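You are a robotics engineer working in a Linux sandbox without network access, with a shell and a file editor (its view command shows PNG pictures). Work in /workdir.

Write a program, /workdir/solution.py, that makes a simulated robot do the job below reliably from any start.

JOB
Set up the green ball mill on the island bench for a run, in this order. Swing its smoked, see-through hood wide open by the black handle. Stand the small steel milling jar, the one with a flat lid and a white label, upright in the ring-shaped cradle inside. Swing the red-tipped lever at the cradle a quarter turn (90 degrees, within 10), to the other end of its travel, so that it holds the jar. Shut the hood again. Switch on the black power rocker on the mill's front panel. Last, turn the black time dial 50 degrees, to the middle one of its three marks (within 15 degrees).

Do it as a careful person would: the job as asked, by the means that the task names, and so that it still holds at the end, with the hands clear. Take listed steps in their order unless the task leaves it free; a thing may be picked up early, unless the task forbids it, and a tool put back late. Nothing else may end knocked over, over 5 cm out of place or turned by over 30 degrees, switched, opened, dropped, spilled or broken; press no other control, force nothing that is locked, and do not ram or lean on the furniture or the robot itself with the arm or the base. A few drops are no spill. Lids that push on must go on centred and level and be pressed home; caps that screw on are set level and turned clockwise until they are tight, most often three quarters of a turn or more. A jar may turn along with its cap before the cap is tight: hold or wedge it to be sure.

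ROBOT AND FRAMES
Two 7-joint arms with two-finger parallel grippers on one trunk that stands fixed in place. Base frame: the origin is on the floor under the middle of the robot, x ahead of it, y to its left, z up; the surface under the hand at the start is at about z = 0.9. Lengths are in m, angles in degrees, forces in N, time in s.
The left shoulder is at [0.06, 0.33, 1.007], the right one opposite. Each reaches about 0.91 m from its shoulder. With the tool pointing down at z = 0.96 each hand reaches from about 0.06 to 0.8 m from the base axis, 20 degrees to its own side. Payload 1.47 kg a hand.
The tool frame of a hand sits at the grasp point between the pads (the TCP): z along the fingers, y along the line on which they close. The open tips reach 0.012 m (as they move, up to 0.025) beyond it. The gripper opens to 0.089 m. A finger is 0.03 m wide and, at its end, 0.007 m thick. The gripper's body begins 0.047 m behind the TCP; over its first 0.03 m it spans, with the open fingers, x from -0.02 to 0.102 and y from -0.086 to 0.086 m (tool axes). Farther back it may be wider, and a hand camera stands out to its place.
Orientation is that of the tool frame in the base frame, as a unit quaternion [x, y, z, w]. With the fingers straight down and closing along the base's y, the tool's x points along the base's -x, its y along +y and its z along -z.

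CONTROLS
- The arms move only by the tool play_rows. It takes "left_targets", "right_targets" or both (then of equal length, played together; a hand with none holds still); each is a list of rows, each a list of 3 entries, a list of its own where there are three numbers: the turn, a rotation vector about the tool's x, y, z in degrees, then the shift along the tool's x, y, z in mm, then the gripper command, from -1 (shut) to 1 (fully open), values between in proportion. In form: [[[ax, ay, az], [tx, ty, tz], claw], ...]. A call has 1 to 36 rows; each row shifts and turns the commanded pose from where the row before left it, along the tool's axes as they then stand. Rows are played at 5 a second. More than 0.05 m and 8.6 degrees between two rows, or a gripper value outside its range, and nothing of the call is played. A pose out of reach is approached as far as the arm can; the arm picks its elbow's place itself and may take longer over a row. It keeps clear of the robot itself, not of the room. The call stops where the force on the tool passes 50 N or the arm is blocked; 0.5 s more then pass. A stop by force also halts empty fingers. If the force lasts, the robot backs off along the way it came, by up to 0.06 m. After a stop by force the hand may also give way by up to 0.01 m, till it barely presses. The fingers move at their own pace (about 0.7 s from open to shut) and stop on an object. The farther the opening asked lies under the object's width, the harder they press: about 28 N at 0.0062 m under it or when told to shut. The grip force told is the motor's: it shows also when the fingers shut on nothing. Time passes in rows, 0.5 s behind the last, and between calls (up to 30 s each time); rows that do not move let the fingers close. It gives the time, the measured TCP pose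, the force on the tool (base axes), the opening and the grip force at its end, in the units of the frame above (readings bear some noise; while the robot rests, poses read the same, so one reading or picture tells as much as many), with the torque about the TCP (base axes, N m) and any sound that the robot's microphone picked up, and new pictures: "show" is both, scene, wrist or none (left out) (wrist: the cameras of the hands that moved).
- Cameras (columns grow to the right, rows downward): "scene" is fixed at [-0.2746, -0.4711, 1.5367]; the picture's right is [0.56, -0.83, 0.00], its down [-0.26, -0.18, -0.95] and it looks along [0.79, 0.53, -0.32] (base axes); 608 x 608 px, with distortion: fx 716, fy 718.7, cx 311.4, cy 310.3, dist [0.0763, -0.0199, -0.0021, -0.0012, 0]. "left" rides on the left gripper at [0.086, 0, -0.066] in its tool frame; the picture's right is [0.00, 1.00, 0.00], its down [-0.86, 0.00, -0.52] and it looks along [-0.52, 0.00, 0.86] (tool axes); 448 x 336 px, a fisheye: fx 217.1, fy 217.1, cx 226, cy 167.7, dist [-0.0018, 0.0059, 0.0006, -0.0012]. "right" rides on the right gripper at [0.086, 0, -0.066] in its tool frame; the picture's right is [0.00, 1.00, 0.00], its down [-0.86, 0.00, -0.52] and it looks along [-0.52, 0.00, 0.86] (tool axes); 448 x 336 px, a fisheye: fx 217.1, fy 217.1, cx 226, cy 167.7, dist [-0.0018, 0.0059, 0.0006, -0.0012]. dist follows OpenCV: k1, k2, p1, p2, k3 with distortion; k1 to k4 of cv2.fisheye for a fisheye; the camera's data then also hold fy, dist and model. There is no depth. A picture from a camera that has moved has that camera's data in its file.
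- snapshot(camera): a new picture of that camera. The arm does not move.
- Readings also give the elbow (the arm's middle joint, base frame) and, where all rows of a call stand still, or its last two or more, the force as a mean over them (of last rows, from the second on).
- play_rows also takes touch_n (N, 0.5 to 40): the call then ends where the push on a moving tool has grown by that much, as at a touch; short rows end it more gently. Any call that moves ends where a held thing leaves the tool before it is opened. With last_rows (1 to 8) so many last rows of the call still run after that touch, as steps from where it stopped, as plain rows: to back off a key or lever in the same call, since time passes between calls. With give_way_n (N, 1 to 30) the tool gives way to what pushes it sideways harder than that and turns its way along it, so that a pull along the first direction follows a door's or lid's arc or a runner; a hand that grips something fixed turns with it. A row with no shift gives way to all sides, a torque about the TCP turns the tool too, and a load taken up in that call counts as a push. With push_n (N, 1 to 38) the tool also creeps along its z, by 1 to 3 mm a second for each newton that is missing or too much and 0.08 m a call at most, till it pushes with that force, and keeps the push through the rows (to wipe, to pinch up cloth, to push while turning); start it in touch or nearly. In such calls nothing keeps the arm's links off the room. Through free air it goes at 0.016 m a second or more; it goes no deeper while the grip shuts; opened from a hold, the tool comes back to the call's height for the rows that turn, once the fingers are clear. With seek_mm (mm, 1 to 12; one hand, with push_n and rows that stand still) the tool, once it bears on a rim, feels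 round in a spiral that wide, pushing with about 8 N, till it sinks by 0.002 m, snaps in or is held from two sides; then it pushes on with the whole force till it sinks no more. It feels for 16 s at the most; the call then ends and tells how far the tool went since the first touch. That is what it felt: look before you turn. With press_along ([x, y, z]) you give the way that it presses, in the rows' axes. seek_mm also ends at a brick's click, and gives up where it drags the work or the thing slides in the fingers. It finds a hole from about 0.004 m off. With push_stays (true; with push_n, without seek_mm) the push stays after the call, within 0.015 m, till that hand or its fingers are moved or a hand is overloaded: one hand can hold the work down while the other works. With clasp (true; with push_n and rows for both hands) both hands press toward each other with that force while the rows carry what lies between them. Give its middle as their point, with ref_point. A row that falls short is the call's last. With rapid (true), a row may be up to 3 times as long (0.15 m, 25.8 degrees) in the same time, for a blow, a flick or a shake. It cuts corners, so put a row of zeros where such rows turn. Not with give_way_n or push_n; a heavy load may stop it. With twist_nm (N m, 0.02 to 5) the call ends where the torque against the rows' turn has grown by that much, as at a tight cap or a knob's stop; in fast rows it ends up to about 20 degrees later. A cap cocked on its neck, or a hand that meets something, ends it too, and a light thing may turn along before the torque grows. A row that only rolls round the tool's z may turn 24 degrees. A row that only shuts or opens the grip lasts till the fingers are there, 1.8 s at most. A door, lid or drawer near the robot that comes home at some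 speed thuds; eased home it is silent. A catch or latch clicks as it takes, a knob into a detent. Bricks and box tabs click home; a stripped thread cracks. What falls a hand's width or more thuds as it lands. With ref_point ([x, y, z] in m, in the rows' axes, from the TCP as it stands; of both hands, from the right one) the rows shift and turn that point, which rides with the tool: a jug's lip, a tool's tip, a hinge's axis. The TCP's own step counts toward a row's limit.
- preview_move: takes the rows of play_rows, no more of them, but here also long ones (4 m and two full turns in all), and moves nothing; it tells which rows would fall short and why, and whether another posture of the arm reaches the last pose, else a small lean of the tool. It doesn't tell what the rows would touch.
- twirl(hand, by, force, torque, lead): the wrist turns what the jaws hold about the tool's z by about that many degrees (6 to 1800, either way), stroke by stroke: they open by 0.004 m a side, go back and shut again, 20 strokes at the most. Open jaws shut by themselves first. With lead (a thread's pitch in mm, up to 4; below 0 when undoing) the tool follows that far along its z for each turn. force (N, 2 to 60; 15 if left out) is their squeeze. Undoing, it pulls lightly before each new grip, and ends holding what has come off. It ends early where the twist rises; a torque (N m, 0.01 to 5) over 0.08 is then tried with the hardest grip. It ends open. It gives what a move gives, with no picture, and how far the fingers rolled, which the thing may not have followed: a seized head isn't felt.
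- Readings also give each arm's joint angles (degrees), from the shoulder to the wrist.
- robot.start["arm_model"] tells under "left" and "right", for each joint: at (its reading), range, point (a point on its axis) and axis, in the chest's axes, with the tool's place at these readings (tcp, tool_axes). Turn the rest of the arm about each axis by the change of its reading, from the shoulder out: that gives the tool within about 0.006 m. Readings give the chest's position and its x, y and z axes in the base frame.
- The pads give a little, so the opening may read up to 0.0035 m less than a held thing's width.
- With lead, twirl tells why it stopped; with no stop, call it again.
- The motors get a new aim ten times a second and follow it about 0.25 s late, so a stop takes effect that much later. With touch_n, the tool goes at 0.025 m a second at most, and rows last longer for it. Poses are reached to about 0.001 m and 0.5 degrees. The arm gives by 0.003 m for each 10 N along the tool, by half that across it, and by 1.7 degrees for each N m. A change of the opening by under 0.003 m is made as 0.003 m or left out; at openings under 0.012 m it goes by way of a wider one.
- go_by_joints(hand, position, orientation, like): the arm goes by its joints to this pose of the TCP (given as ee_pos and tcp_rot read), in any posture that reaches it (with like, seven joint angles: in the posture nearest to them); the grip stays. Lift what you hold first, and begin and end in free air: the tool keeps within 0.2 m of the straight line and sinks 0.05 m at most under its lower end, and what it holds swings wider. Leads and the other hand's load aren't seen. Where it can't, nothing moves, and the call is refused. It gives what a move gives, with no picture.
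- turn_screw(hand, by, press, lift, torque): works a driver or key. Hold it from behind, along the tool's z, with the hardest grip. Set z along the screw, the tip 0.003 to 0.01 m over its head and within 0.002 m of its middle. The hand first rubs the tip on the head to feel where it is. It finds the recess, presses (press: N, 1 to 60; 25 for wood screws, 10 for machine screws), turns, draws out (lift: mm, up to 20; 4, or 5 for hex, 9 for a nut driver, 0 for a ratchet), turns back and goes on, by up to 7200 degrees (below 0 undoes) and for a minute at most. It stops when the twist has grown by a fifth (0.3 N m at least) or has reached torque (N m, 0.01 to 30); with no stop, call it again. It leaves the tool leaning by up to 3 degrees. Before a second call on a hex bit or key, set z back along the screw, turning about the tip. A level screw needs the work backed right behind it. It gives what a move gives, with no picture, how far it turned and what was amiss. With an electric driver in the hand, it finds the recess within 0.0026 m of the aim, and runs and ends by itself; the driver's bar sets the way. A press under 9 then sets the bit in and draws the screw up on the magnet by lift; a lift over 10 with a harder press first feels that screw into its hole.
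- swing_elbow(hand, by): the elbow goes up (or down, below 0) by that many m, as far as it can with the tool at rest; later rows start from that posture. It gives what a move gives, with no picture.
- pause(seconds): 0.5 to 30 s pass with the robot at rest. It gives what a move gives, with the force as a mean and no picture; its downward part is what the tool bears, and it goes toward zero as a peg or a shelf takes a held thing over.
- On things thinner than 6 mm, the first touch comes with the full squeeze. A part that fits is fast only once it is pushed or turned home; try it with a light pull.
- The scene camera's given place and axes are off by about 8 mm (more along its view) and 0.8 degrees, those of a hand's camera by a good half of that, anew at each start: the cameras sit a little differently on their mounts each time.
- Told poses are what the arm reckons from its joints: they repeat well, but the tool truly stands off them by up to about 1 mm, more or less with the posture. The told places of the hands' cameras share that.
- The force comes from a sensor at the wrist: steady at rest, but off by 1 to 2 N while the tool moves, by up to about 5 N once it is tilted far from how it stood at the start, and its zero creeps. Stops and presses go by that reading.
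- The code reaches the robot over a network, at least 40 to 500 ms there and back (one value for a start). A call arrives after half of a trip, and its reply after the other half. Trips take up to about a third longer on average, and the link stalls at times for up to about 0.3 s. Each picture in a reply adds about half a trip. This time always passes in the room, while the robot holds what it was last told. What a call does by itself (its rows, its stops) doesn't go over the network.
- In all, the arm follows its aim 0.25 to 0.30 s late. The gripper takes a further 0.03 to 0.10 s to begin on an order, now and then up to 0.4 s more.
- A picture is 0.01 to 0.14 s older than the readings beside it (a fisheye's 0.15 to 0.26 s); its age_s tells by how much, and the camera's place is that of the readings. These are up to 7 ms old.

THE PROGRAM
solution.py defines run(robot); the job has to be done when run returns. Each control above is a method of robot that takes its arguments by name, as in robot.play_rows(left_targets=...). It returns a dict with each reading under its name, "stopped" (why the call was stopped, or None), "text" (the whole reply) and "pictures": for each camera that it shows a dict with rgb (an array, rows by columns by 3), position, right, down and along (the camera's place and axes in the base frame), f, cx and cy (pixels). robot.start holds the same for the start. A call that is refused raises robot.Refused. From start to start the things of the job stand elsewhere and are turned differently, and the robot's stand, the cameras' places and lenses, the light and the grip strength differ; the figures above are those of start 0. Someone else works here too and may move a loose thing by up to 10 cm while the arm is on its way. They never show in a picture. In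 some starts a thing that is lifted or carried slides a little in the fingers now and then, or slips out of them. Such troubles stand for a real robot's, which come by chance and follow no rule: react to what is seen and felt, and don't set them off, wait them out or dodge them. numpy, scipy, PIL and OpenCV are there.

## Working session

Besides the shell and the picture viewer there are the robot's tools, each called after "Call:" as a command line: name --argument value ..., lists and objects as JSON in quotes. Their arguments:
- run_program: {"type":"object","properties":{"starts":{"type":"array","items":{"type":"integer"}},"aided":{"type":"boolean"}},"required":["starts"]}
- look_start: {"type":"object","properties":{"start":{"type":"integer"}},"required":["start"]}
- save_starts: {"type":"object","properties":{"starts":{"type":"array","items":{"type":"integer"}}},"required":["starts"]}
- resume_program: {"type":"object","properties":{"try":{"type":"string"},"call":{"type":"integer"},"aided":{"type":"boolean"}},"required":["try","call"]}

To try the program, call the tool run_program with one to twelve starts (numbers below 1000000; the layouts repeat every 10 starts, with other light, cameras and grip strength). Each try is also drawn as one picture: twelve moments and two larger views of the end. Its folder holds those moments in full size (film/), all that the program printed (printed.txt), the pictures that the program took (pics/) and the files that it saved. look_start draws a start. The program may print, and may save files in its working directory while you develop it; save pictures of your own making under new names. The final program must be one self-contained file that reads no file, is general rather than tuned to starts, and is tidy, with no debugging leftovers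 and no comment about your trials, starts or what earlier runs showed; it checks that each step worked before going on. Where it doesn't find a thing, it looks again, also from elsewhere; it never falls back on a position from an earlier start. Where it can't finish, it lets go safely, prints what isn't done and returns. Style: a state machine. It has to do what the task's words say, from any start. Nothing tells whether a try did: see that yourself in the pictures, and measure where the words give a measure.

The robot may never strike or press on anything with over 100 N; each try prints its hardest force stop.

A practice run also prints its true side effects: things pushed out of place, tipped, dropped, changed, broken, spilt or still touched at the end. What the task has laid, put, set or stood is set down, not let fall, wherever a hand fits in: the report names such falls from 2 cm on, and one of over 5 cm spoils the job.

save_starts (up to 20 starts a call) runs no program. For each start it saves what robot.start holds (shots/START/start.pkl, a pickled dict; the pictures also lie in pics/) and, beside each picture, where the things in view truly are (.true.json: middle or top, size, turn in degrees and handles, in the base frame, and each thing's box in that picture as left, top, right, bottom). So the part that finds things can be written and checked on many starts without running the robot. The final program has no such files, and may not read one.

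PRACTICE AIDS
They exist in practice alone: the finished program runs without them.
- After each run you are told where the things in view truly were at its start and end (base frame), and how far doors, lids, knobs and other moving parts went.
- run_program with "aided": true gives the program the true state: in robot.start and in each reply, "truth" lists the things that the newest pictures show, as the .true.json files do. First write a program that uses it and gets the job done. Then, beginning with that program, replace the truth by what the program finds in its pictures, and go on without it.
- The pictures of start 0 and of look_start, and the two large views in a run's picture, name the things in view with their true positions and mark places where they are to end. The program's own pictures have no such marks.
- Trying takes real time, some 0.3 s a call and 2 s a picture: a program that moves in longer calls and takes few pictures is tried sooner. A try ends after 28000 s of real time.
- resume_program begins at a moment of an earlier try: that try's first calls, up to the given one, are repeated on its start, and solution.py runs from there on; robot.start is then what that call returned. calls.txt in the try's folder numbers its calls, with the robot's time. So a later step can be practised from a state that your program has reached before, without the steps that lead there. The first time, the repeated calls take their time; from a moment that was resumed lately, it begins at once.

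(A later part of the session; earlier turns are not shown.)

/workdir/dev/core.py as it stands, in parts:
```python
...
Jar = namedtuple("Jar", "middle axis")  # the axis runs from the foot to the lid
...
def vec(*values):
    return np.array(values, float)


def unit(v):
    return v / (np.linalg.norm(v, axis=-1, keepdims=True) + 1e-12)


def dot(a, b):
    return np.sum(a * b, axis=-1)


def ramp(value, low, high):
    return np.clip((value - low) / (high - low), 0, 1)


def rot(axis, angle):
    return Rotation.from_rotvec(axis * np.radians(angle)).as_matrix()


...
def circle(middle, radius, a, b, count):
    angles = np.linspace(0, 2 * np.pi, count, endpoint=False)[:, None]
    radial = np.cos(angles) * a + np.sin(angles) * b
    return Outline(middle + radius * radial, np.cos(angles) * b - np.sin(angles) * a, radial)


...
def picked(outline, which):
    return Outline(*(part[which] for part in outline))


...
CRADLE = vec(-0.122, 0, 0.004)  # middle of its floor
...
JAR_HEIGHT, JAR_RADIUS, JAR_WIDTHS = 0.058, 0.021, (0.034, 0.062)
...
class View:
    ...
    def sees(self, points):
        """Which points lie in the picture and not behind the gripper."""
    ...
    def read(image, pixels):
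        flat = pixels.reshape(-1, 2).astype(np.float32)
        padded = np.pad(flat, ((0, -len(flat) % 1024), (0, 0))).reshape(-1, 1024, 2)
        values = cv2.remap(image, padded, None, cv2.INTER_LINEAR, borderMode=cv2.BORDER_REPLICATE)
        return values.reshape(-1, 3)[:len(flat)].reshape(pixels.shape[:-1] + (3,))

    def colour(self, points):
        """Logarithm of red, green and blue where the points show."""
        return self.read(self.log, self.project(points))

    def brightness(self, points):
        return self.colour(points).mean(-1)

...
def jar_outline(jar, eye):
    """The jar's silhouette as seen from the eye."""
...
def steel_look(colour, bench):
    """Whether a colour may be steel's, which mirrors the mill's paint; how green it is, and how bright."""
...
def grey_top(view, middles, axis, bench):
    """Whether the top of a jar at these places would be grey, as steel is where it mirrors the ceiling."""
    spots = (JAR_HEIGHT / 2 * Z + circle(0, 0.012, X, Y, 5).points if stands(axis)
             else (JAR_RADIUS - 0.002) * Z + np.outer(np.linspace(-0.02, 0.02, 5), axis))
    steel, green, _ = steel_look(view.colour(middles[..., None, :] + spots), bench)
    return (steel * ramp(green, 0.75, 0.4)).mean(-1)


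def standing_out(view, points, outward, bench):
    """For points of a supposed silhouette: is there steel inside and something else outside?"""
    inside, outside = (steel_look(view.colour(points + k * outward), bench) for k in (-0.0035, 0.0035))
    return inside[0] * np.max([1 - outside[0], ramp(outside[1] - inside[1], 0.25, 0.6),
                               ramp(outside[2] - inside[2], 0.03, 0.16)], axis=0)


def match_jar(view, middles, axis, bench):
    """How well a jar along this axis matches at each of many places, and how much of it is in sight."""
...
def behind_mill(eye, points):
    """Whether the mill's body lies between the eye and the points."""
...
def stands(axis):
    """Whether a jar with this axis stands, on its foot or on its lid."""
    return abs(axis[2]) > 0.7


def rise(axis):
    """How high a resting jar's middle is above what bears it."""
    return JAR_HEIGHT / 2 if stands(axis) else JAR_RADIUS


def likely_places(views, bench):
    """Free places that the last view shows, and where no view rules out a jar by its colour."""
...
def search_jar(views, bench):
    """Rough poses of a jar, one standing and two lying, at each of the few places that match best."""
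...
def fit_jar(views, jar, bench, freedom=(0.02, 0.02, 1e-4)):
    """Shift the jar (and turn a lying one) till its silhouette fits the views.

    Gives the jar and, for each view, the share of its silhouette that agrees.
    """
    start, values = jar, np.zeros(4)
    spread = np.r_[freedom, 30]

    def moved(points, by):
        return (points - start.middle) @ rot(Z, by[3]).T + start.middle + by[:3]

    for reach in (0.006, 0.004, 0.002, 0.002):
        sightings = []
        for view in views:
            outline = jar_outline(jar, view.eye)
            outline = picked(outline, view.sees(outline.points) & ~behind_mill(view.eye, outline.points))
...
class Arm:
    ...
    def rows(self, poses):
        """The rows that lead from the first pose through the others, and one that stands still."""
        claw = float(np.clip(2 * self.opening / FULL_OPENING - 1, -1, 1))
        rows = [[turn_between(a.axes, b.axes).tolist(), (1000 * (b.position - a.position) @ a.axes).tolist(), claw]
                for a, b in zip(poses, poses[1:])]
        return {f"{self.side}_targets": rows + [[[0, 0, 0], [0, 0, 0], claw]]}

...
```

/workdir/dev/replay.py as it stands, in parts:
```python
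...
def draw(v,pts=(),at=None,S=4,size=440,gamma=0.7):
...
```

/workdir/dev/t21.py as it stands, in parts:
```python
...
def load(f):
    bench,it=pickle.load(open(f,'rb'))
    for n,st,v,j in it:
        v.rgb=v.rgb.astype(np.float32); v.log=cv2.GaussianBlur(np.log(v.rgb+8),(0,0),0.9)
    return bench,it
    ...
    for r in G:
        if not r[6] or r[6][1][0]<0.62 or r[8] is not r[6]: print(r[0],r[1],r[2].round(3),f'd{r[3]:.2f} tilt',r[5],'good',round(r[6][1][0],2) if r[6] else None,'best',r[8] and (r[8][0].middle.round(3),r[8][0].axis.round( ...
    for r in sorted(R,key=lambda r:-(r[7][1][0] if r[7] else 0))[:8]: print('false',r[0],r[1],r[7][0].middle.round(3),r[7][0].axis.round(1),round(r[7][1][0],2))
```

```bash
cd /workdir && cat > dev/t22.py <<'E'
"""store all candidate fits per view, for trying out scores"""
from t21 import *
def one(f):
    bench,it=load(f); out=[]; seen=[]
    for k,(n,st,v,j) in enumerate(it):
        if v.opening<0.085: continue
        t=j['local'] if j else vec(9,9,9)
        if np.linalg.norm(t-CRADLE-0.029*Z)<0.01: continue
        key=np.r_[v.eye,t]
        if any(np.abs(key-k).max()<0.01 for k in seen): continue
        seen.append(key)
        out.append((f,k,[fit_jar([v],Jar(jar.middle,s*jar.axis),bench) for jar in search_jar([v],bench) for s in (1,-1)]))
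    return out
if __name__=='__main__':
    with mp.Pool(2) as p: R=sum(p.map(one,sorted(glob.glob('cache/*.pkl'))),[])
    pickle.dump(R,open('v/fits.pkl','wb'))
E
python3 dev/t22.py; cat > dev/t23.py <<'E'
from t21 import *
AX={'012_start52':unit(vec(-.79,-.61,0)),'012_start55':unit(vec(-.93,-.36,0))}
def seam(view,jar):
    side=unit(np.cross(jar.axis,view.eye-jar.middle)); front=np.cross(side,jar.axis)
    a=np.radians(np.linspace(-35,35,7))[:,None]; arc=0.020*(np.cos(a)*front+np.sin(a)*side)
    s=np.arange(0.003,0.0185,0.0005)
    b=view.brightness(jar.middle+arc[:,None]+np.outer(s,jar.axis))
    d=np.median(np.minimum(b[:,:-14],b[:,14:])-b[:,7:-7],axis=0)
    return d.max()
def rough(view,jar):
    p=jar.middle+JAR_HEIGHT/2*Z+np.vstack([circle(0,r,X,Y,12).points for r in (0.005,0.010,0.015)])
    return view.brightness(p).std()
def region(view,jar,bench):
    o=jar_outline(jar,view.eye); o=picked(o,view.sees(o.points))
    return standing_out(view,o.points,o.outward,bench).mean() if len(o.points) else 0
if __name__=='__main__':
  R=pickle.load(open('v/fits.pkl','rb')); C={}; rows={}
  for f,k,fits in R:
    if f not in C: C={f:load(f)}
    bench,it=C[f]; n,st,v,j=it[k]; t=j['local'] if j else vec(9,9,9); name=os.path.basename(f)[:-4]
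    ax=Z if not j or j['tilt']<20 else AX.get(name,Z)
    for jar,(sh,) in fits:
        near=np.linalg.norm(jar.middle-t)
        kind='true' if near<0.009 and jar.axis@ax>0.95 else 'flipped' if near<0.009 and jar.axis@ax<-0.95 else 'wrongpose' if near<0.03 else 'false'
        if sh>0.3 or kind=='true': rows.setdefault(('stand' if stands(jar.axis) else 'lie',kind),[]).append((sh,region(v,jar,bench),rough(v,jar) if stands(jar.axis) else seam(v,jar)))
  for k in sorted(rows):
    a=np.array(rows[k]); print(k,len(a),*[np.percentile(a[:,i],[0,10,50,90,100]).round(3) for i in range(3)])
E
python3 dev/t23.py
```

```text
('lie', 'false') 690 [0.301 0.319 0.396 0.513 0.738] [0.14  0.306 0.506 0.635 0.857] [-0.109 -0.029 -0.007  0.001  0.035]
('lie', 'flipped') 17 [0.322 0.364 0.42  0.483 0.509] [0.541 0.547 0.748 0.888 0.924] [-0.062 -0.028 -0.003  0.039  0.093]
('lie', 'true') 14 [0.304 0.312 0.453 0.525 0.62 ] [0.514 0.618 0.796 0.93  0.987] [-0.038 -0.024  0.268  0.378  0.423]
('lie', 'wrongpose') 291 [0.3   0.341 0.44  0.636 0.761] [0.257 0.528 0.693 0.867 0.967] [-0.067 -0.029 -0.002  0.004  0.259]
('stand', 'false') 90 [0.301 0.307 0.347 0.448 0.624] [0.133 0.298 0.505 0.695 0.835] [0.028 0.049 0.099 0.256 0.364]
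('stand', 'flipped') 81 [0.416 0.516 0.633 0.784 0.864] [0.142 0.596 0.874 0.96  1.   ] [0.007 0.009 0.017 0.044 0.06 ]
('stand', 'true') 82 [0.531 0.684 0.834 0.912 0.999] [0.269 0.681 0.919 0.986 1.   ] [0.007 0.009 0.014 0.024 0.038]
('stand', 'wrongpose') 14 [0.328 0.364 0.397 0.509 0.513] [0.532 0.577 0.729 0.936 0.964] [0.066 0.126 0.296 0.36  0.383]
```

```bash
cd /workdir && cat > dev/ed.py <<'E'
"""tiny editing helpers for core.py"""
class Ed:
    def __init__(e,p='/workdir/dev/core.py'): e.p=p; e.s=open(p).read()
    def sub(e,a,b,new):
        assert e.s.count(a)==1,(e.s.count(a),a)
        i=e.s.index(a); j=e.s.index(b,i); e.s=e.s[:i]+new+e.s[j:]
    def rep(e,a,b):
        assert e.s.count(a)==1,(e.s.count(a),a); e.s=e.s.replace(a,b)
    def save(e): compile(e.s,e.p,'exec'); open(e.p,'w').write(e.s)
E
python3 - <<'E'
import sys; sys.path.insert(0,'dev')
from ed import Ed
e=Ed()
e.rep("def fit_jar(views,",'''def even_top(view, jar):
    """Whether the top of a standing jar shows as one even face."""
    face = np.vstack([circle(jar.middle + JAR_HEIGHT / 2 * Z, radius, X, Y, 12).points
                      for radius in (0.005, 0.010, 0.015)])
    return ramp(view.brightness(face).std(), 0.08, 0.04)


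def seam_shows(view, jar):
    """Whether the dark seam under the lid shows on a lying jar."""
    side = unit(np.cross(jar.axis, view.eye - jar.middle))
    arc = circle(jar.middle, JAR_RADIUS, side, np.cross(side, jar.axis), 32).points[5:12]
    values = view.brightness(arc[:, None] + np.outer(JAR_SEAM + np.linspace(-0.009, 0.009, 37), jar.axis))
    darker = np.minimum(values[:, :-14], values[:, 14:]) - values[:, 7:-7]
    return ramp(np.median(darker, axis=0).max(), 0.04, 0.16)


def likeness(view, jar, edge_share, bench):
    """How much (0 to 1) what shows there is like the jar, given the share of its silhouette that agrees."""
    shape = edge_share * even_top(view, jar) if stands(jar.axis) else 0.65 * edge_share + 0.35 * seam_shows(view, jar)
    return shape * ramp(grey_top(view, jar.middle, jar.axis, bench), 0.1, 0.6)


def fit_jar(views,''')
e.rep("agrees.mean() * ramp(grey_top(view, jar.middle, jar.axis, bench), 0.1, 0.6)","likeness(view, jar, agrees.mean(), bench)")
e.rep("Gives the jar and, for each view, the share of its silhouette that agrees.","Gives the jar and its likeness in each view.")
e.rep("JAR_PARTS = ((-0.028, 0.0155, 0.019), (0.0155, 0.0285, 0.021))  # body and lid as they show: from, to, radius",
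      "JAR_SEAM = 0.0105  # along the axis, from the middle\nJAR_PARTS = ((-0.028, 0.0135, 0.019), (0.0135, 0.0285, 0.021))  # body and lid as they show: from, to, radius")
e.save()
E
sed -i "s/if not r\[6\] or r\[6\]\[1\]\[0\]<0.62/if not r[6] or r[6][1][0]<0.56/" dev/t21.py; python3 dev/t21.py; python3 dev/t21.py '[9,9]' | head -1
```

```text
93 true [0.   0.32 0.61 0.71 0.82 0.92] 141 false [0.3  0.34 0.38 0.39 0.49] cpu 1.92
010_start32 35 [-0.34   0.152 -0.111] d0.35 tilt 0 good 0.3 best (array([-0.338,  0.153, -0.119]), array([-0.5,  0.9,  0. ]), np.float64(0.3))
010_start38 38 [-0.318 -0.026 -0.111] d0.25 tilt 0 good None best (array([-0.332, -0.127, -0.119]), array([-1., -0.,  0.]), np.float64(0.3))
011_start40 95 [-0.143  0.1    0.019] d0.34 tilt 0 good 0.52 best (array([-0.141,  0.097,  0.019]), array([ 0.,  0., -1.]), np.float64(0.52))
012_start50 44 [-0.211  0.287 -0.111] d0.29 tilt 0 good None best (array([-0.219,  0.307, -0.119]), array([-0.1, -1. ,  0. ]), np.float64(0.27))
012_start52 69 [-0.168  0.143  0.011] d0.36 tilt 87 good 0.34 best (array([-0.169,  0.139,  0.011]), array([-0.7, -0.7,  0. ]), np.float64(0.34))
012_start55 67 [-0.165  0.119  0.01 ] d0.34 tilt 87 good 0.26 best (array([-0.168,  0.117,  0.011]), array([0.9, 0.4, 0. ]), np.float64(0.26))
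012_start55 70 [-0.165  0.119  0.01 ] d0.23 tilt 87 good 0.28 best (array([-0.167,  0.118,  0.011]), array([0.9, 0.4, 0. ]), np.float64(0.28))
false 011_start44 38 [-0.253  0.313 -0.119] [-0.8 -0.5  0. ] 0.49
false 011_start41 98 [-0.248  0.308 -0.119] [0.8 0.6 0. ] 0.46
false 011_start40 70 [-0.312 -0.135 -0.119] [-0.1 -1.   0. ] 0.45
false 011_start40 120 [-0.247  0.307 -0.119] [0.8 0.6 0. ] 0.45
false 011_start41 67 [-0.253  0.317 -0.119] [-0.8 -0.6  0. ] 0.44
false 011_start40 32 [-0.09  -0.341 -0.119] [-1.  0.  0.] 0.42
false 011_start40 193 [-0.097 -0.338 -0.119] [1. 0. 0.] 0.42
false 012_start55 76 [-0.276 -0.366 -0.119] [0.9 0.5 0. ] 0.39
93 true [0.   0.57 0.69 0.8  0.89 0.96] 141 false [0.4  0.46 0.49 0.51 0.59] cpu 2.0
```

```bash
cd /workdir && python3 - <<'E'
import sys; sys.path.insert(0,'dev')
from ed import Ed
e=Ed()
if 'ASKEW' in e.s:
    e.rep("ASKEW=[0.4,0.5]\n","")
    e.sub("        askew = np.sqrt","        return pixels + normal * shift","")
    e.rep("""        lines = np.array([self.read(self.rgb, track + k * along[:, None]) for k in (-1, 0, 1)])
        profile = lines.mean(0)
""","""        profile = np.mean([self.read(self.rgb, track + k * along[:, None]) for k in (-1, 0, 1)], axis=0)
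""")
e.save()
E
cat > dev/t24.py <<'E'
from t21 import *
ims=[]
for name,n0 in (('010_start38',38),('012_start50',44),('010_start32',35),('011_start40',95),('012_start55',70),('012_start55',67),('012_start52',69),('010_start37',35)):
    bench,it=load(f'cache/{name}.pkl'); n,st,v,j=next(i for i in it if i[0]==n0); t=j['local']
    P=likely_places([v],bench); d=np.linalg.norm(P[:,:2]-t[:2],axis=1).min()
    ax=Z if j['tilt']<20 else unit(vec(-.9,-.45,0))
    print(name,n,len(P),'nearest likely',round(d,4),'grey',grey_top(v,t,ax,bench).round(2),'match',np.round(match_jar(v,t[None],ax,bench),2).ravel(),'fit',fit_jar([v],Jar(t,ax),bench)[1],'sees',v.sees(t))
    print('    ',[(c.middle.round(3).tolist(),int(stands(c.axis))) for c in search_jar([v],bench)])
    ims.append(draw(v,[jar_outline(Jar(t,ax),v.eye).points[::2]],t,size=300))
cv2.imwrite('v/miss.png',np.vstack([np.hstack(ims[i:i+4]) for i in range(0,len(ims),4)]))
E
python3 dev/t24.py
```

```text
010_start38 38 7087 nearest likely 0.002 grey 1.0 match [0.45 0.96] fit [np.float64(0.7753220759825502)] sees True
     [([-0.32, -0.01, -0.111], 1), ([-0.308, -0.03, -0.119], 0), ([-0.308, -0.03, -0.119], 0), ([-0.32, -0.13, -0.111], 1), ([-0.328, -0.13, -0.119], 0), ([-0.332, -0.13, -0.119], 0), ([-0.148, -0.302, -0.111], 1), ([-0.184, -0.318, -0.119], 0), ([-0.168, -0.334, -0.119], 0)]
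012_start50 44 5407 nearest likely 0.0009 grey 1.0 match [0.34 1.  ] fit [np.float64(0.7815697002602131)] sees True
     [([-0.196, 0.314, -0.111], 1), ([-0.224, 0.306, -0.119], 0), ([-0.192, 0.318, -0.119], 0), ([-0.236, 0.318, -0.111], 1), ([-0.232, 0.322, -0.119], 0), ([-0.232, 0.318, -0.119], 0), ([-0.144, 0.318, -0.111], 1), ([-0.14, 0.322, -0.119], 0), ([-0.136, 0.318, -0.119], 0)]
010_start32 35 7757 nearest likely 0.0044 grey 1.0 match [0.46 0.62] fit [np.float64(0.8360386212545818)] sees False
     [([-0.096, -0.21, 0.019], 1), ([-0.124, -0.21, 0.011], 0), ([-0.12, -0.21, 0.011], 0), ([-0.308, 0.142, -0.111], 1), ([-0.332, 0.158, -0.119], 0), ([-0.332, 0.154, -0.119], 0), ([-0.392, -0.062, -0.111], 1), ([-0.392, -0.042, -0.119], 0), ([-0.392, -0.03, -0.119], 0)]
011_start40 95 6166 nearest likely 0.0021 grey 1.0 match [0.65 1.  ] fit [np.float64(0.6399045827035148)] sees True
     [([-0.144, 0.09, 0.019], 1), ([-0.136, 0.11, 0.011], 0), ([-0.132, 0.11, 0.011], 0), ([-0.116, 0.134, 0.019], 1), ([-0.116, 0.142, 0.011], 0), ([-0.124, 0.126, 0.011], 0), ([-0.38, -0.054, -0.111], 1), ([-0.392, -0.07, -0.119], 0), ([-0.392, -0.042, -0.119], 0)]
012_start55 70 6452 nearest likely 0.0011 grey 1.0 match [0.84 1.  ] fit [np.float64(0.713174312553781)] sees True
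     [([-0.164, 0.118, 0.019], 1), ([-0.164, 0.114, 0.011], 0), ([-0.168, 0.118, 0.011], 0), ([-0.228, 0.282, -0.111], 1), ([-0.22, 0.302, -0.119], 0), ([-0.22, 0.302, -0.119], 0), ([-0.22, 0.194, 0.019], 1), ([-0.212, 0.206, 0.011], 0), ([-0.212, 0.206, 0.011], 0)]
012_start55 67 6245 nearest likely 0.0011 grey 1.0 match [0.68 1.  ] fit [np.float64(0.6500542721228624)] sees True
     [([-0.188, 0.082, 0.019], 1), ([-0.168, 0.114, 0.011], 0), ([-0.168, 0.11, 0.011], 0), ([-0.38, -0.046, -0.111], 1), ([-0.392, -0.046, -0.119], 0), ([-0.388, -0.062, -0.119], 0), ([-0.192, 0.078, 0.019], 1), ([-0.192, 0.078, 0.011], 0), ([-0.192, 0.078, 0.011], 0)]
012_start52 69 6266 nearest likely 0.0014 grey 1.0 match [0.38 0.92] fit [np.float64(0.37046750860330974)] sees True
     [([-0.188, 0.106, 0.019], 1), ([-0.18, 0.126, 0.011], 0), ([-0.172, 0.134, 0.011], 0), ([-0.384, -0.026, -0.111], 1), ([-0.392, -0.058, -0.119], 0), ([-0.392, -0.042, -0.119], 0), ([-0.392, -0.114, -0.111], 1), ([-0.388, -0.098, -0.119], 0), ([-0.388, -0.082, -0.119], 0)]
010_start37 35 7560 nearest likely 0.0011 grey 1.0 match [0.5  0.67] fit [np.float64(0.7117678199164075)] sees True
     [([-0.312, 0.138, -0.111], 1), ([-0.308, 0.138, -0.119], 0), ([-0.312, 0.138, -0.119], 0), ([-0.14, -0.21, 0.019], 1), ([-0.124, -0.21, 0.011], 0), ([-0.124, -0.21, 0.011], 0), ([-0.264, -0.342, -0.111], 1), ([-0.304, -0.346, -0.119], 0), ([-0.28, -0.346, -0.119], 0)]
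```

View /workdir/v/miss.png

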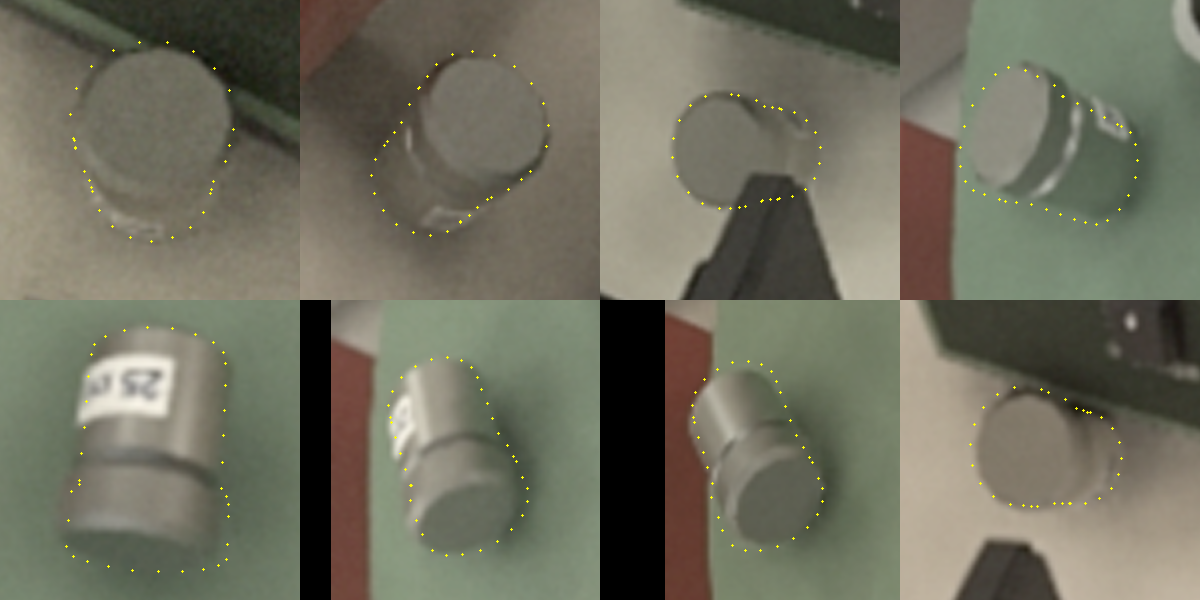

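```bash
cd /workdir && python3 - <<'E'
import sys; sys.path.insert(0,'dev')
from ed import Ed
e=Ed()
e.sub("def standing_out(","def behind_mill(",'''def face_contrast(view, middles):
    """Points round the top face of standing jars, and whether an even face ends at each."""
    tops, rim = middles[:, None] + JAR_HEIGHT / 2 * Z, circle(0, 1, X, Y, 16).points
    inside, outside = (view.colour(tops + radius * rim) for radius in (0.015, 0.025))
    even = ramp(np.linalg.norm(inside - view.colour(tops), axis=-1), 0.2, 0.08)
    return tops + 0.025 * rim, even * ramp(np.linalg.norm(outside - inside, axis=-1), 0.04, 0.2)


def silhouette_contrast(view, middles, axis, bench):
    """Points round the silhouette of lying jars, and whether steel ends at each."""
    sight = unit(middles - view.eye)[:, None]
    side = unit(np.cross(axis, sight))
    depth, lengthwise = np.cross(side, axis), np.cross(sight, side)
    lengthwise *= np.sign(lengthwise @ axis)[..., None]
    squash = dot(depth, lengthwise)[..., None]
    angles = np.linspace(0, np.pi, 9)[:, None]
    points, outward = [], []
    for sign in (-1, 1):
        rim = np.cos(angles) * side + sign * np.sign(squash) * np.sin(angles) * depth
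        points += [sign * JAR_HEIGHT / 2 * axis + JAR_RADIUS * rim,
                   np.outer((-0.015, 0, 0.015), axis) + sign * JAR_RADIUS * side]
        outward += [unit(np.cos(angles) * np.abs(squash) * side + sign * np.sin(angles) * lengthwise),
                    np.repeat(sign * side, 3, axis=1)]
    points, outward = middles[:, None] + np.concatenate(points, 1), np.concatenate(outward, 1)
    inside, outside = (steel_look(view.colour(points + k * outward), bench) for k in (-0.0035, 0.0035))
    return points, inside[0] * np.max([1 - outside[0], ramp(outside[1] - inside[1], 0.25, 0.6),
                                       ramp(outside[2] - inside[2], 0.03, 0.16)], axis=0)


def match_jar(views, middles, axis, bench):
    """How well a jar along this axis matches at each of many places."""
    match = in_sight = 0
    for view in views:
        points, contrast = (face_contrast(view, middles) if stands(axis)
                            else silhouette_contrast(view, middles, axis, bench))
        seen = view.sees(points) & ~behind_mill(view.eye, points)
        match += (contrast * seen).mean(1) * grey_top(view, middles, axis, bench)
        in_sight += seen.mean(1)
    return match / (in_sight + 0.3)


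''')
e.sub("def search_jar(","def even_top(",'''def search_jar(views, bench):
    """Rough poses of a jar at the few places that match best, standing and lying."""
    places, found = likely_places(views, bench), []
    for axes in ([Z], [rot(Z, heading) @ X for heading in range(0, 180, 20)]) if len(places) else ():
        middles = places + rise(axes[0]) * Z
        scores = np.array([match_jar(views, middles, axis, bench) for axis in axes])
        for _ in range(3):
            near = np.linalg.norm(places - places[scores.max(0).argmax()], axis=1) < 0.04
            found += [Jar(middles[near][scores[k, near].argmax()], axes[k])
                      for k in np.argsort(scores[:, near].max(1))[-2:] if scores[k, near].max() > 0.3]
            scores[:, near] = 0
    return found


''')
e.rep("JAR_SEAM + np.linspace(-0.009, 0.009, 37)","JAR_SEAM + np.linspace(-0.011, 0.011, 45)")
e.save()
E
sed -i '/core.ASKEW/d; s/r\[6\]\[1\]\[0\]<0.56/r[6][1][0]<0.62/' dev/t21.py; python3 dev/t21.py
```

```text
93 true [0.   0.6  0.73 0.8  0.89 0.96] 141 false [0.4  0.46 0.5  0.53 0.63] cpu 1.92
008_start22 49 [-0.362  0.071 -0.111] d0.30 tilt 0 good None best (array([-0.366,  0.062, -0.119]), array([-0.5, -0.9,  0. ]), np.float64(0.49))
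010_start32 35 [-0.34   0.152 -0.111] d0.35 tilt 0 good 0.41 best (array([-0.34 ,  0.155, -0.119]), array([ 0.3, -1. ,  0. ]), np.float64(0.41))
012_start50 47 [-0.211  0.287 -0.111] d0.24 tilt 0 good 0.61 best (array([-0.211,  0.286, -0.111]), array([0., 0., 1.]), np.float64(0.61))
012_start52 69 [-0.168  0.143  0.011] d0.36 tilt 87 good 0.42 best (array([-0.169,  0.139,  0.011]), array([-0.7, -0.7,  0. ]), np.float64(0.42))
012_start55 64 [-0.165  0.119  0.01 ] d0.24 tilt 87 good 0.58 best (array([-0.166,  0.117,  0.011]), array([0.9, 0.5, 0. ]), np.float64(0.58))
012_start55 67 [-0.165  0.119  0.01 ] d0.34 tilt 87 good 0.54 best (array([-0.167,  0.115,  0.011]), array([-0.9, -0.4,  0. ]), np.float64(0.54))
false 012_start55 70 [-0.059 -0.344 -0.111] [0. 0. 1.] 0.63
false 011_start40 193 [-0.097 -0.338 -0.119] [1. 0. 0.] 0.59
false 011_start40 92 [-0.049 -0.149  0.019] [0. 0. 1.] 0.58
false 011_start40 32 [-0.091 -0.341 -0.119] [-1.  0.  0.] 0.58
false 008_start24 31 [-0.058  0.298 -0.119] [-1.  -0.1  0. ] 0.57
false 011_start40 199 [-0.101 -0.337 -0.119] [-1.   0.1  0. ] 0.57
false 010_start32 38 [-0.323 -0.029 -0.119] [ 1.  -0.1  0. ] 0.56
false 011_start44 61 [-0.217  0.293 -0.119] [ 0.9 -0.5  0. ] 0.53
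```

```bash
cd /workdir && cat > dev/t25.py <<'E'
from t21 import *
ims=[]
def prof(view,jar,sl,q):
    side = unit(np.cross(jar.axis, view.eye - jar.middle))
    arc = circle(jar.middle, JAR_RADIUS, side, np.cross(side, jar.axis), 32).points[sl]
    values = view.brightness(arc[:, None] + np.outer(JAR_SEAM + np.linspace(-0.011, 0.011, 45), jar.axis))
    darker = np.minimum(values[:, :-14], values[:, 14:]) - values[:, 7:-7]
    d=np.percentile(darker,q,axis=0); return round(float(d.max()),2),round((d.argmax()-15)*0.5,1)
for name,ax in (('012_start52',unit(vec(-.79,-.61,0))),('012_start55',unit(vec(-.93,-.36,0)))):
    bench,it=load(f'cache/{name}.pkl')
    for n,st,v,j in it:
        if st!='PICS' or not v.sees(j['local']): continue
        t=j['local']; print(name,n)
        for c in search_jar([v],bench):
            if np.linalg.norm(c.middle-t)<0.03 and not stands(c.axis):
                for s in (1,-1):
                    f,(sh,)=fit_jar([v],Jar(c.middle,s*c.axis),bench)
                    print('    ',((f.middle-t)@ax).round(4),round(float(np.degrees(np.arccos(f.axis@ax)))),round(sh,2),prof(v,f,slice(5,12),50),prof(v,f,slice(4,13),20))
bench,it=load('cache/008_start22.pkl'); n,st,v,j=next(i for i in it if i[0]==49); t=j['local']
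print(match_jar([v],t[None],Z,bench),fit_jar([v],Jar(t,Z),bench),search_jar([v],bench))
cv2.imwrite('v/miss.png',draw(v,[jar_outline(Jar(t,Z),v.eye).points[::2]],t,size=300))
E
python3 dev/t25.py
```

```text
012_start52 66
     0.0038 165 0.34 (-0.01, np.float64(7.0)) (-0.03, np.float64(-5.5))
     0.0022 3 0.8 (0.35, np.float64(-1.5)) (0.28, np.float64(-1.0))
     0.0037 175 0.38 (-0.01, np.float64(6.5)) (-0.01, np.float64(2.5))
     0.0022 3 0.81 (0.35, np.float64(-1.5)) (0.28, np.float64(-1.0))
012_start52 69
     0.0146 62 0.33 (-0.0, np.float64(6.0)) (-0.01, np.float64(5.5))
     0.0169 123 0.41 (0.05, np.float64(3.0)) (-0.06, np.float64(2.5))
     0.0089 171 0.4 (-0.02, np.float64(5.0)) (-0.03, np.float64(0.0))
     0.0036 7 0.42 (-0.01, np.float64(6.5)) (-0.02, np.float64(7.5))
012_start52 72
     0.0032 169 0.36 (-0.01, np.float64(-1.5)) (-0.03, np.float64(-1.5))
     0.0013 5 0.71 (0.32, np.float64(-1.0)) (0.11, np.float64(-1.5))
     0.002 178 0.37 (-0.0, np.float64(7.5)) (-0.01, np.float64(-2.5))
     0.0012 3 0.77 (0.37, np.float64(-1.0)) (0.27, np.float64(-1.0))
012_start52 75
     0.0054 152 0.27 (-0.01, np.float64(0.5)) (-0.07, np.float64(3.0))
     0.0039 22 0.31 (-0.01, np.float64(1.5)) (-0.05, np.float64(2.5))
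     0.0027 176 0.34 (0.0, np.float64(7.5)) (-0.01, np.float64(7.5))
     0.0012 1 0.72 (0.38, np.float64(-1.0)) (0.2, np.float64(-0.5))
012_start52 78
     0.0036 169 0.33 (0.0, np.float64(2.5)) (-0.02, np.float64(4.5))
     0.0013 2 0.73 (0.42, np.float64(-1.0)) (0.34, np.float64(-1.0))
     0.0026 171 0.26 (-0.0, np.float64(5.0)) (-0.01, np.float64(3.0))
     0.001 1 0.76 (0.38, np.float64(-0.5)) (0.32, np.float64(-0.5))
012_start55 58
     0.0047 171 0.4 (0.07, np.float64(1.0)) (-0.01, np.float64(2.0))
     0.0008 2 0.8 (0.15, np.float64(-0.5)) (0.05, np.float64(0.0))
     0.004 163 0.31 (-0.02, np.float64(-1.5)) (-0.21, np.float64(-0.5))
     0.002 13 0.36 (-0.01, np.float64(0.5)) (-0.08, np.float64(3.0))
012_start55 64
     0.0016 172 0.58 (0.11, np.float64(3.0)) (-0.04, np.float64(2.0))
     0.0004 12 0.56 (0.12, np.float64(-2.5)) (-0.06, np.float64(7.5))
     0.0011 178 0.41 (0.04, np.float64(0.0)) (-0.02, np.float64(0.0))
     -0.0 8 0.37 (0.03, np.float64(2.0)) (-0.14, np.float64(7.5))
012_start55 67
     0.0038 178 0.39 (-0.01, np.float64(1.5)) (-0.03, np.float64(3.5))
     0.0035 4 0.54 (0.1, np.float64(-1.0)) (-0.05, np.float64(0.0))
     0.0051 163 0.37 (-0.03, np.float64(6.0)) (-0.05, np.float64(4.0))
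     0.0027 10 0.36 (-0.04, np.float64(7.5)) (-0.09, np.float64(1.5))
012_start55 70
     0.0064 163 0.28 (-0.06, np.float64(1.5)) (-0.09, np.float64(-2.0))
     0.006 19 0.25 (-0.01, np.float64(0.5)) (-0.09, np.float64(1.0))
     0.0027 175 0.35 (0.01, np.float64(2.5)) (-0.03, np.float64(4.5))
     0.0009 3 0.66 (0.26, np.float64(-1.5)) (0.1, np.float64(-1.0))
012_start55 73
     0.0048 160 0.32 (-0.03, np.float64(5.5)) (-0.09, np.float64(6.0))
     0.0023 26 0.28 (-0.02, np.float64(4.0)) (-0.08, np.float64(4.5))
     0.0025 177 0.42 (0.0, np.float64(4.0)) (-0.02, np.float64(2.5))
     0.0008 1 0.75 (0.35, np.float64(-1.5)) (0.2, np.float64(-1.0))
012_start55 76
     0.0023 168 0.23 (-0.01, np.float64(-3.0)) (-0.04, np.float64(-2.5))
     0.0018 19 0.26 (-0.02, np.float64(-4.5)) (-0.21, np.float64(4.5))
     0.0011 172 0.3 (-0.02, np.float64(-2.5)) (-0.05, np.float64(-1.0))
     -0.0001 1 0.76 (0.41, np.float64(-1.0)) (0.36, np.float64(-0.5))
[0.4833] (Jar(middle=array([-0.3614,  0.0705, -0.111 ]), axis=array([0., 0., 1.])), [np.float64(0.8685202416490746)]) [Jar(middle=array([-0.348,  0.602, -0.111]), axis=array([0., 0., 1.])), Jar(middle=array([-0.204,  0.294, -0.111]), axis=array([0., 0., 1.])), Jar(middle=array([-0.044,  0.306, -0.111]), axis=array([0., 0., 1.])), Jar(middle=array([-0.364,  0.062, -0.119]), axis=array([0.1736, 0.9848, 0.    ])), Jar(middle=array([-0.368,  0.062, -0.119]), axis=array([0.5  , 0.866, 0.   ])), Jar(middle=array([-0.172,  0.31 , -0.119]), axis=array([1., 0., 0.])), Jar(middle=array([-0.328,  0.09 , -0.119]), axis=array([0.9397, 0.342 , 0.    ])), Jar(middle=array([-0.356,  0.102, -0.119]), axis=array([0.1736, 0.9848, 0.    ]))]
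```

View /workdir/v/miss.png

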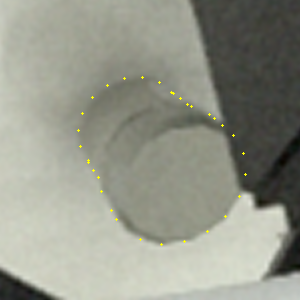

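```bash
cd /workdir && python3 - <<'E'
import sys; sys.path.insert(0,'dev')
from ed import Ed
e=Ed()
e.sub("def search_jar(","def even_top(",'''def search_jar(views, bench):
    """Rough poses of a jar at the few places that match best, standing and lying."""
    places, found = likely_places(views, bench), []
    for axes in ([Z], [rot(Z, heading) @ X for heading in range(0, 180, 20)]) if len(places) else ():
        middles = places + rise(axes[0]) * Z
        scores = np.array([match_jar(views, middles, axis, bench) for axis in axes])
        for _ in range(6):
            axis, place = np.unravel_index(scores.argmax(), scores.shape)
            if scores[axis, place] > 0.3:
                found.append(Jar(middles[place], axes[axis]))
            scores[:, np.linalg.norm(places - places[place], axis=1) < 0.03] = 0
    return found


''')
e.sub("def seam_shows(","def fit_jar(",'''def seam_depth(view, jar):
    """How much darker than its borders the seam under the lid shows on a lying jar."""
    side = unit(np.cross(jar.axis, view.eye - jar.middle))
    arc = circle(jar.middle, JAR_RADIUS, side, np.cross(side, jar.axis), 32).points[4:13]
    values = view.brightness(arc[:, None] + np.outer(JAR_SEAM + np.linspace(-0.011, 0.011, 45), jar.axis))
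    darker = np.minimum(values[:, :-14], values[:, 14:]) - values[:, 7:-7]
    return np.percentile(darker, 25, axis=0).max()


def square_to_seam(views, jar):
    """A lying jar turned a little, so that its seam shows best."""
    turned = [Jar(jar.middle, rot(Z, angle) @ jar.axis) for angle in range(-30, 31, 3)]
    return max(turned, key=lambda trial: sum(seam_depth(view, trial) for view in views))


def likeness(view, jar, edge_share, bench):
    """How much (0 to 1) what shows there is like the jar, given the share of its silhouette that agrees."""
    if stands(jar.axis):
        shape = edge_share * even_top(view, jar)
    else:
        shape = 0.6 * edge_share + 0.4 * ramp(seam_depth(view, jar), 0.02, 0.14)
    return shape * ramp(grey_top(view, jar.middle, jar.axis, bench), 0.1, 0.6)


''')
e.rep("    start, values = jar, np.zeros(4)\n    spread = np.r_[freedom, 30]\n","    start = jar = jar if stands(jar.axis) else square_to_seam(views, jar)\n    values, spread = np.zeros(4), np.r_[freedom, 1.5]\n")
e.rep('''"""Shift the jar (and turn a lying one) till''','''"""Shift the jar, and turn a lying one, till''')
e.rep("JAR_SEAM = 0.0105","JAR_SEAM = 0.0095")
e.save()
E
python3 dev/t21.py; python3 dev/t25.py | cut -c1-30 | head -40 | paste - - - 
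```

```text
93 true [0.   0.67 0.7  0.76 0.87 0.96] 141 false [0.37 0.41 0.45 0.51 0.66] cpu 2.28
012_start50 47 [-0.211  0.287 -0.111] d0.24 tilt 0 good 0.59 best (array([-0.211,  0.286, -0.111]), array([0., 0., 1.]), np.float64(0.59))
012_start52 69 [-0.168  0.143  0.011] d0.36 tilt 87 good None best (array([-0.175,  0.136,  0.011]), array([0.8, 0.6, 0. ]), np.float64(0.34))
012_start55 58 [-0.165  0.119  0.01 ] d0.23 tilt 87 good None best (array([-0.172,  0.125,  0.011]), array([-0.9, -0.5,  0. ]), np.float64(0.33))
012_start55 67 [-0.165  0.119  0.01 ] d0.34 tilt 87 good 0.4 best (array([-0.167,  0.11 ,  0.011]), array([-1. , -0.2,  0. ]), np.float64(0.4))
false 008_start28 37 [-0.255  0.622 -0.119] [ 1.  -0.2  0. ] 0.66
false 008_start21 37 [-0.255  0.623 -0.119] [-1. -0.  0.] 0.65
false 011_start41 76 [-0.255  0.622 -0.119] [ 1.  -0.1  0. ] 0.63
false 011_start40 151 [-0.062 -0.333 -0.111] [ 0.  0. -1.] 0.57
false 011_start40 193 [-0.097 -0.338 -0.119] [1.  0.1 0. ] 0.55
false 008_start24 31 [-0.091  0.298 -0.119] [-1.  -0.1  0. ] 0.51
false 012_start52 44 [-0.272  0.622 -0.111] [ 0.  0. -1.] 0.51
false 011_start42 38 [-0.41   0.524 -0.111] [ 0.  0. -1.] 0.51
012_start52 66	     0.004 180 0.34 (-0.0, np.	     0.0022 3 0.82 (0.35, np.f
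012_start52 69	     0.0095 177 0.34 (-0.0, np	     0.0071 13 0.28 (0.03, np.
012_start52 72	     0.0019 177 0.33 (-0.0, np	     0.0012 3 0.79 (0.37, np.f
012_start52 75	     0.003 177 0.34 (-0.0, np.	     0.0012 1 0.77 (0.39, np.f
012_start52 78	     0.0013 177 0.29 (0.0, np.	     0.001 2 0.79 (0.41, np.fl
012_start55 58	     0.0076 137 0.24 (-0.01, n	     0.004 8 0.33 (0.11, np.fl
012_start55 64	     0.0012 179 0.36 (0.06, np	     0.0007 3 0.76 (0.35, np.f
012_start55 67	     0.0075 172 0.27 (-0.01, n	     0.0052 11 0.4 (0.15, np.f
012_start55 70	     0.0082 173 0.32 (-0.02, n	     0.0008 1 0.7 (0.29, np.fl
012_start55 73	     0.0024 174 0.35 (-0.0, np	     0.0011 1 0.79 (0.36, np.f
012_start55 76	     0.0003 179 0.29 (0.04, np	     -0.0002 1 0.77 (0.42, np.
[0.4833] (Jar(middle=array([-0		
```

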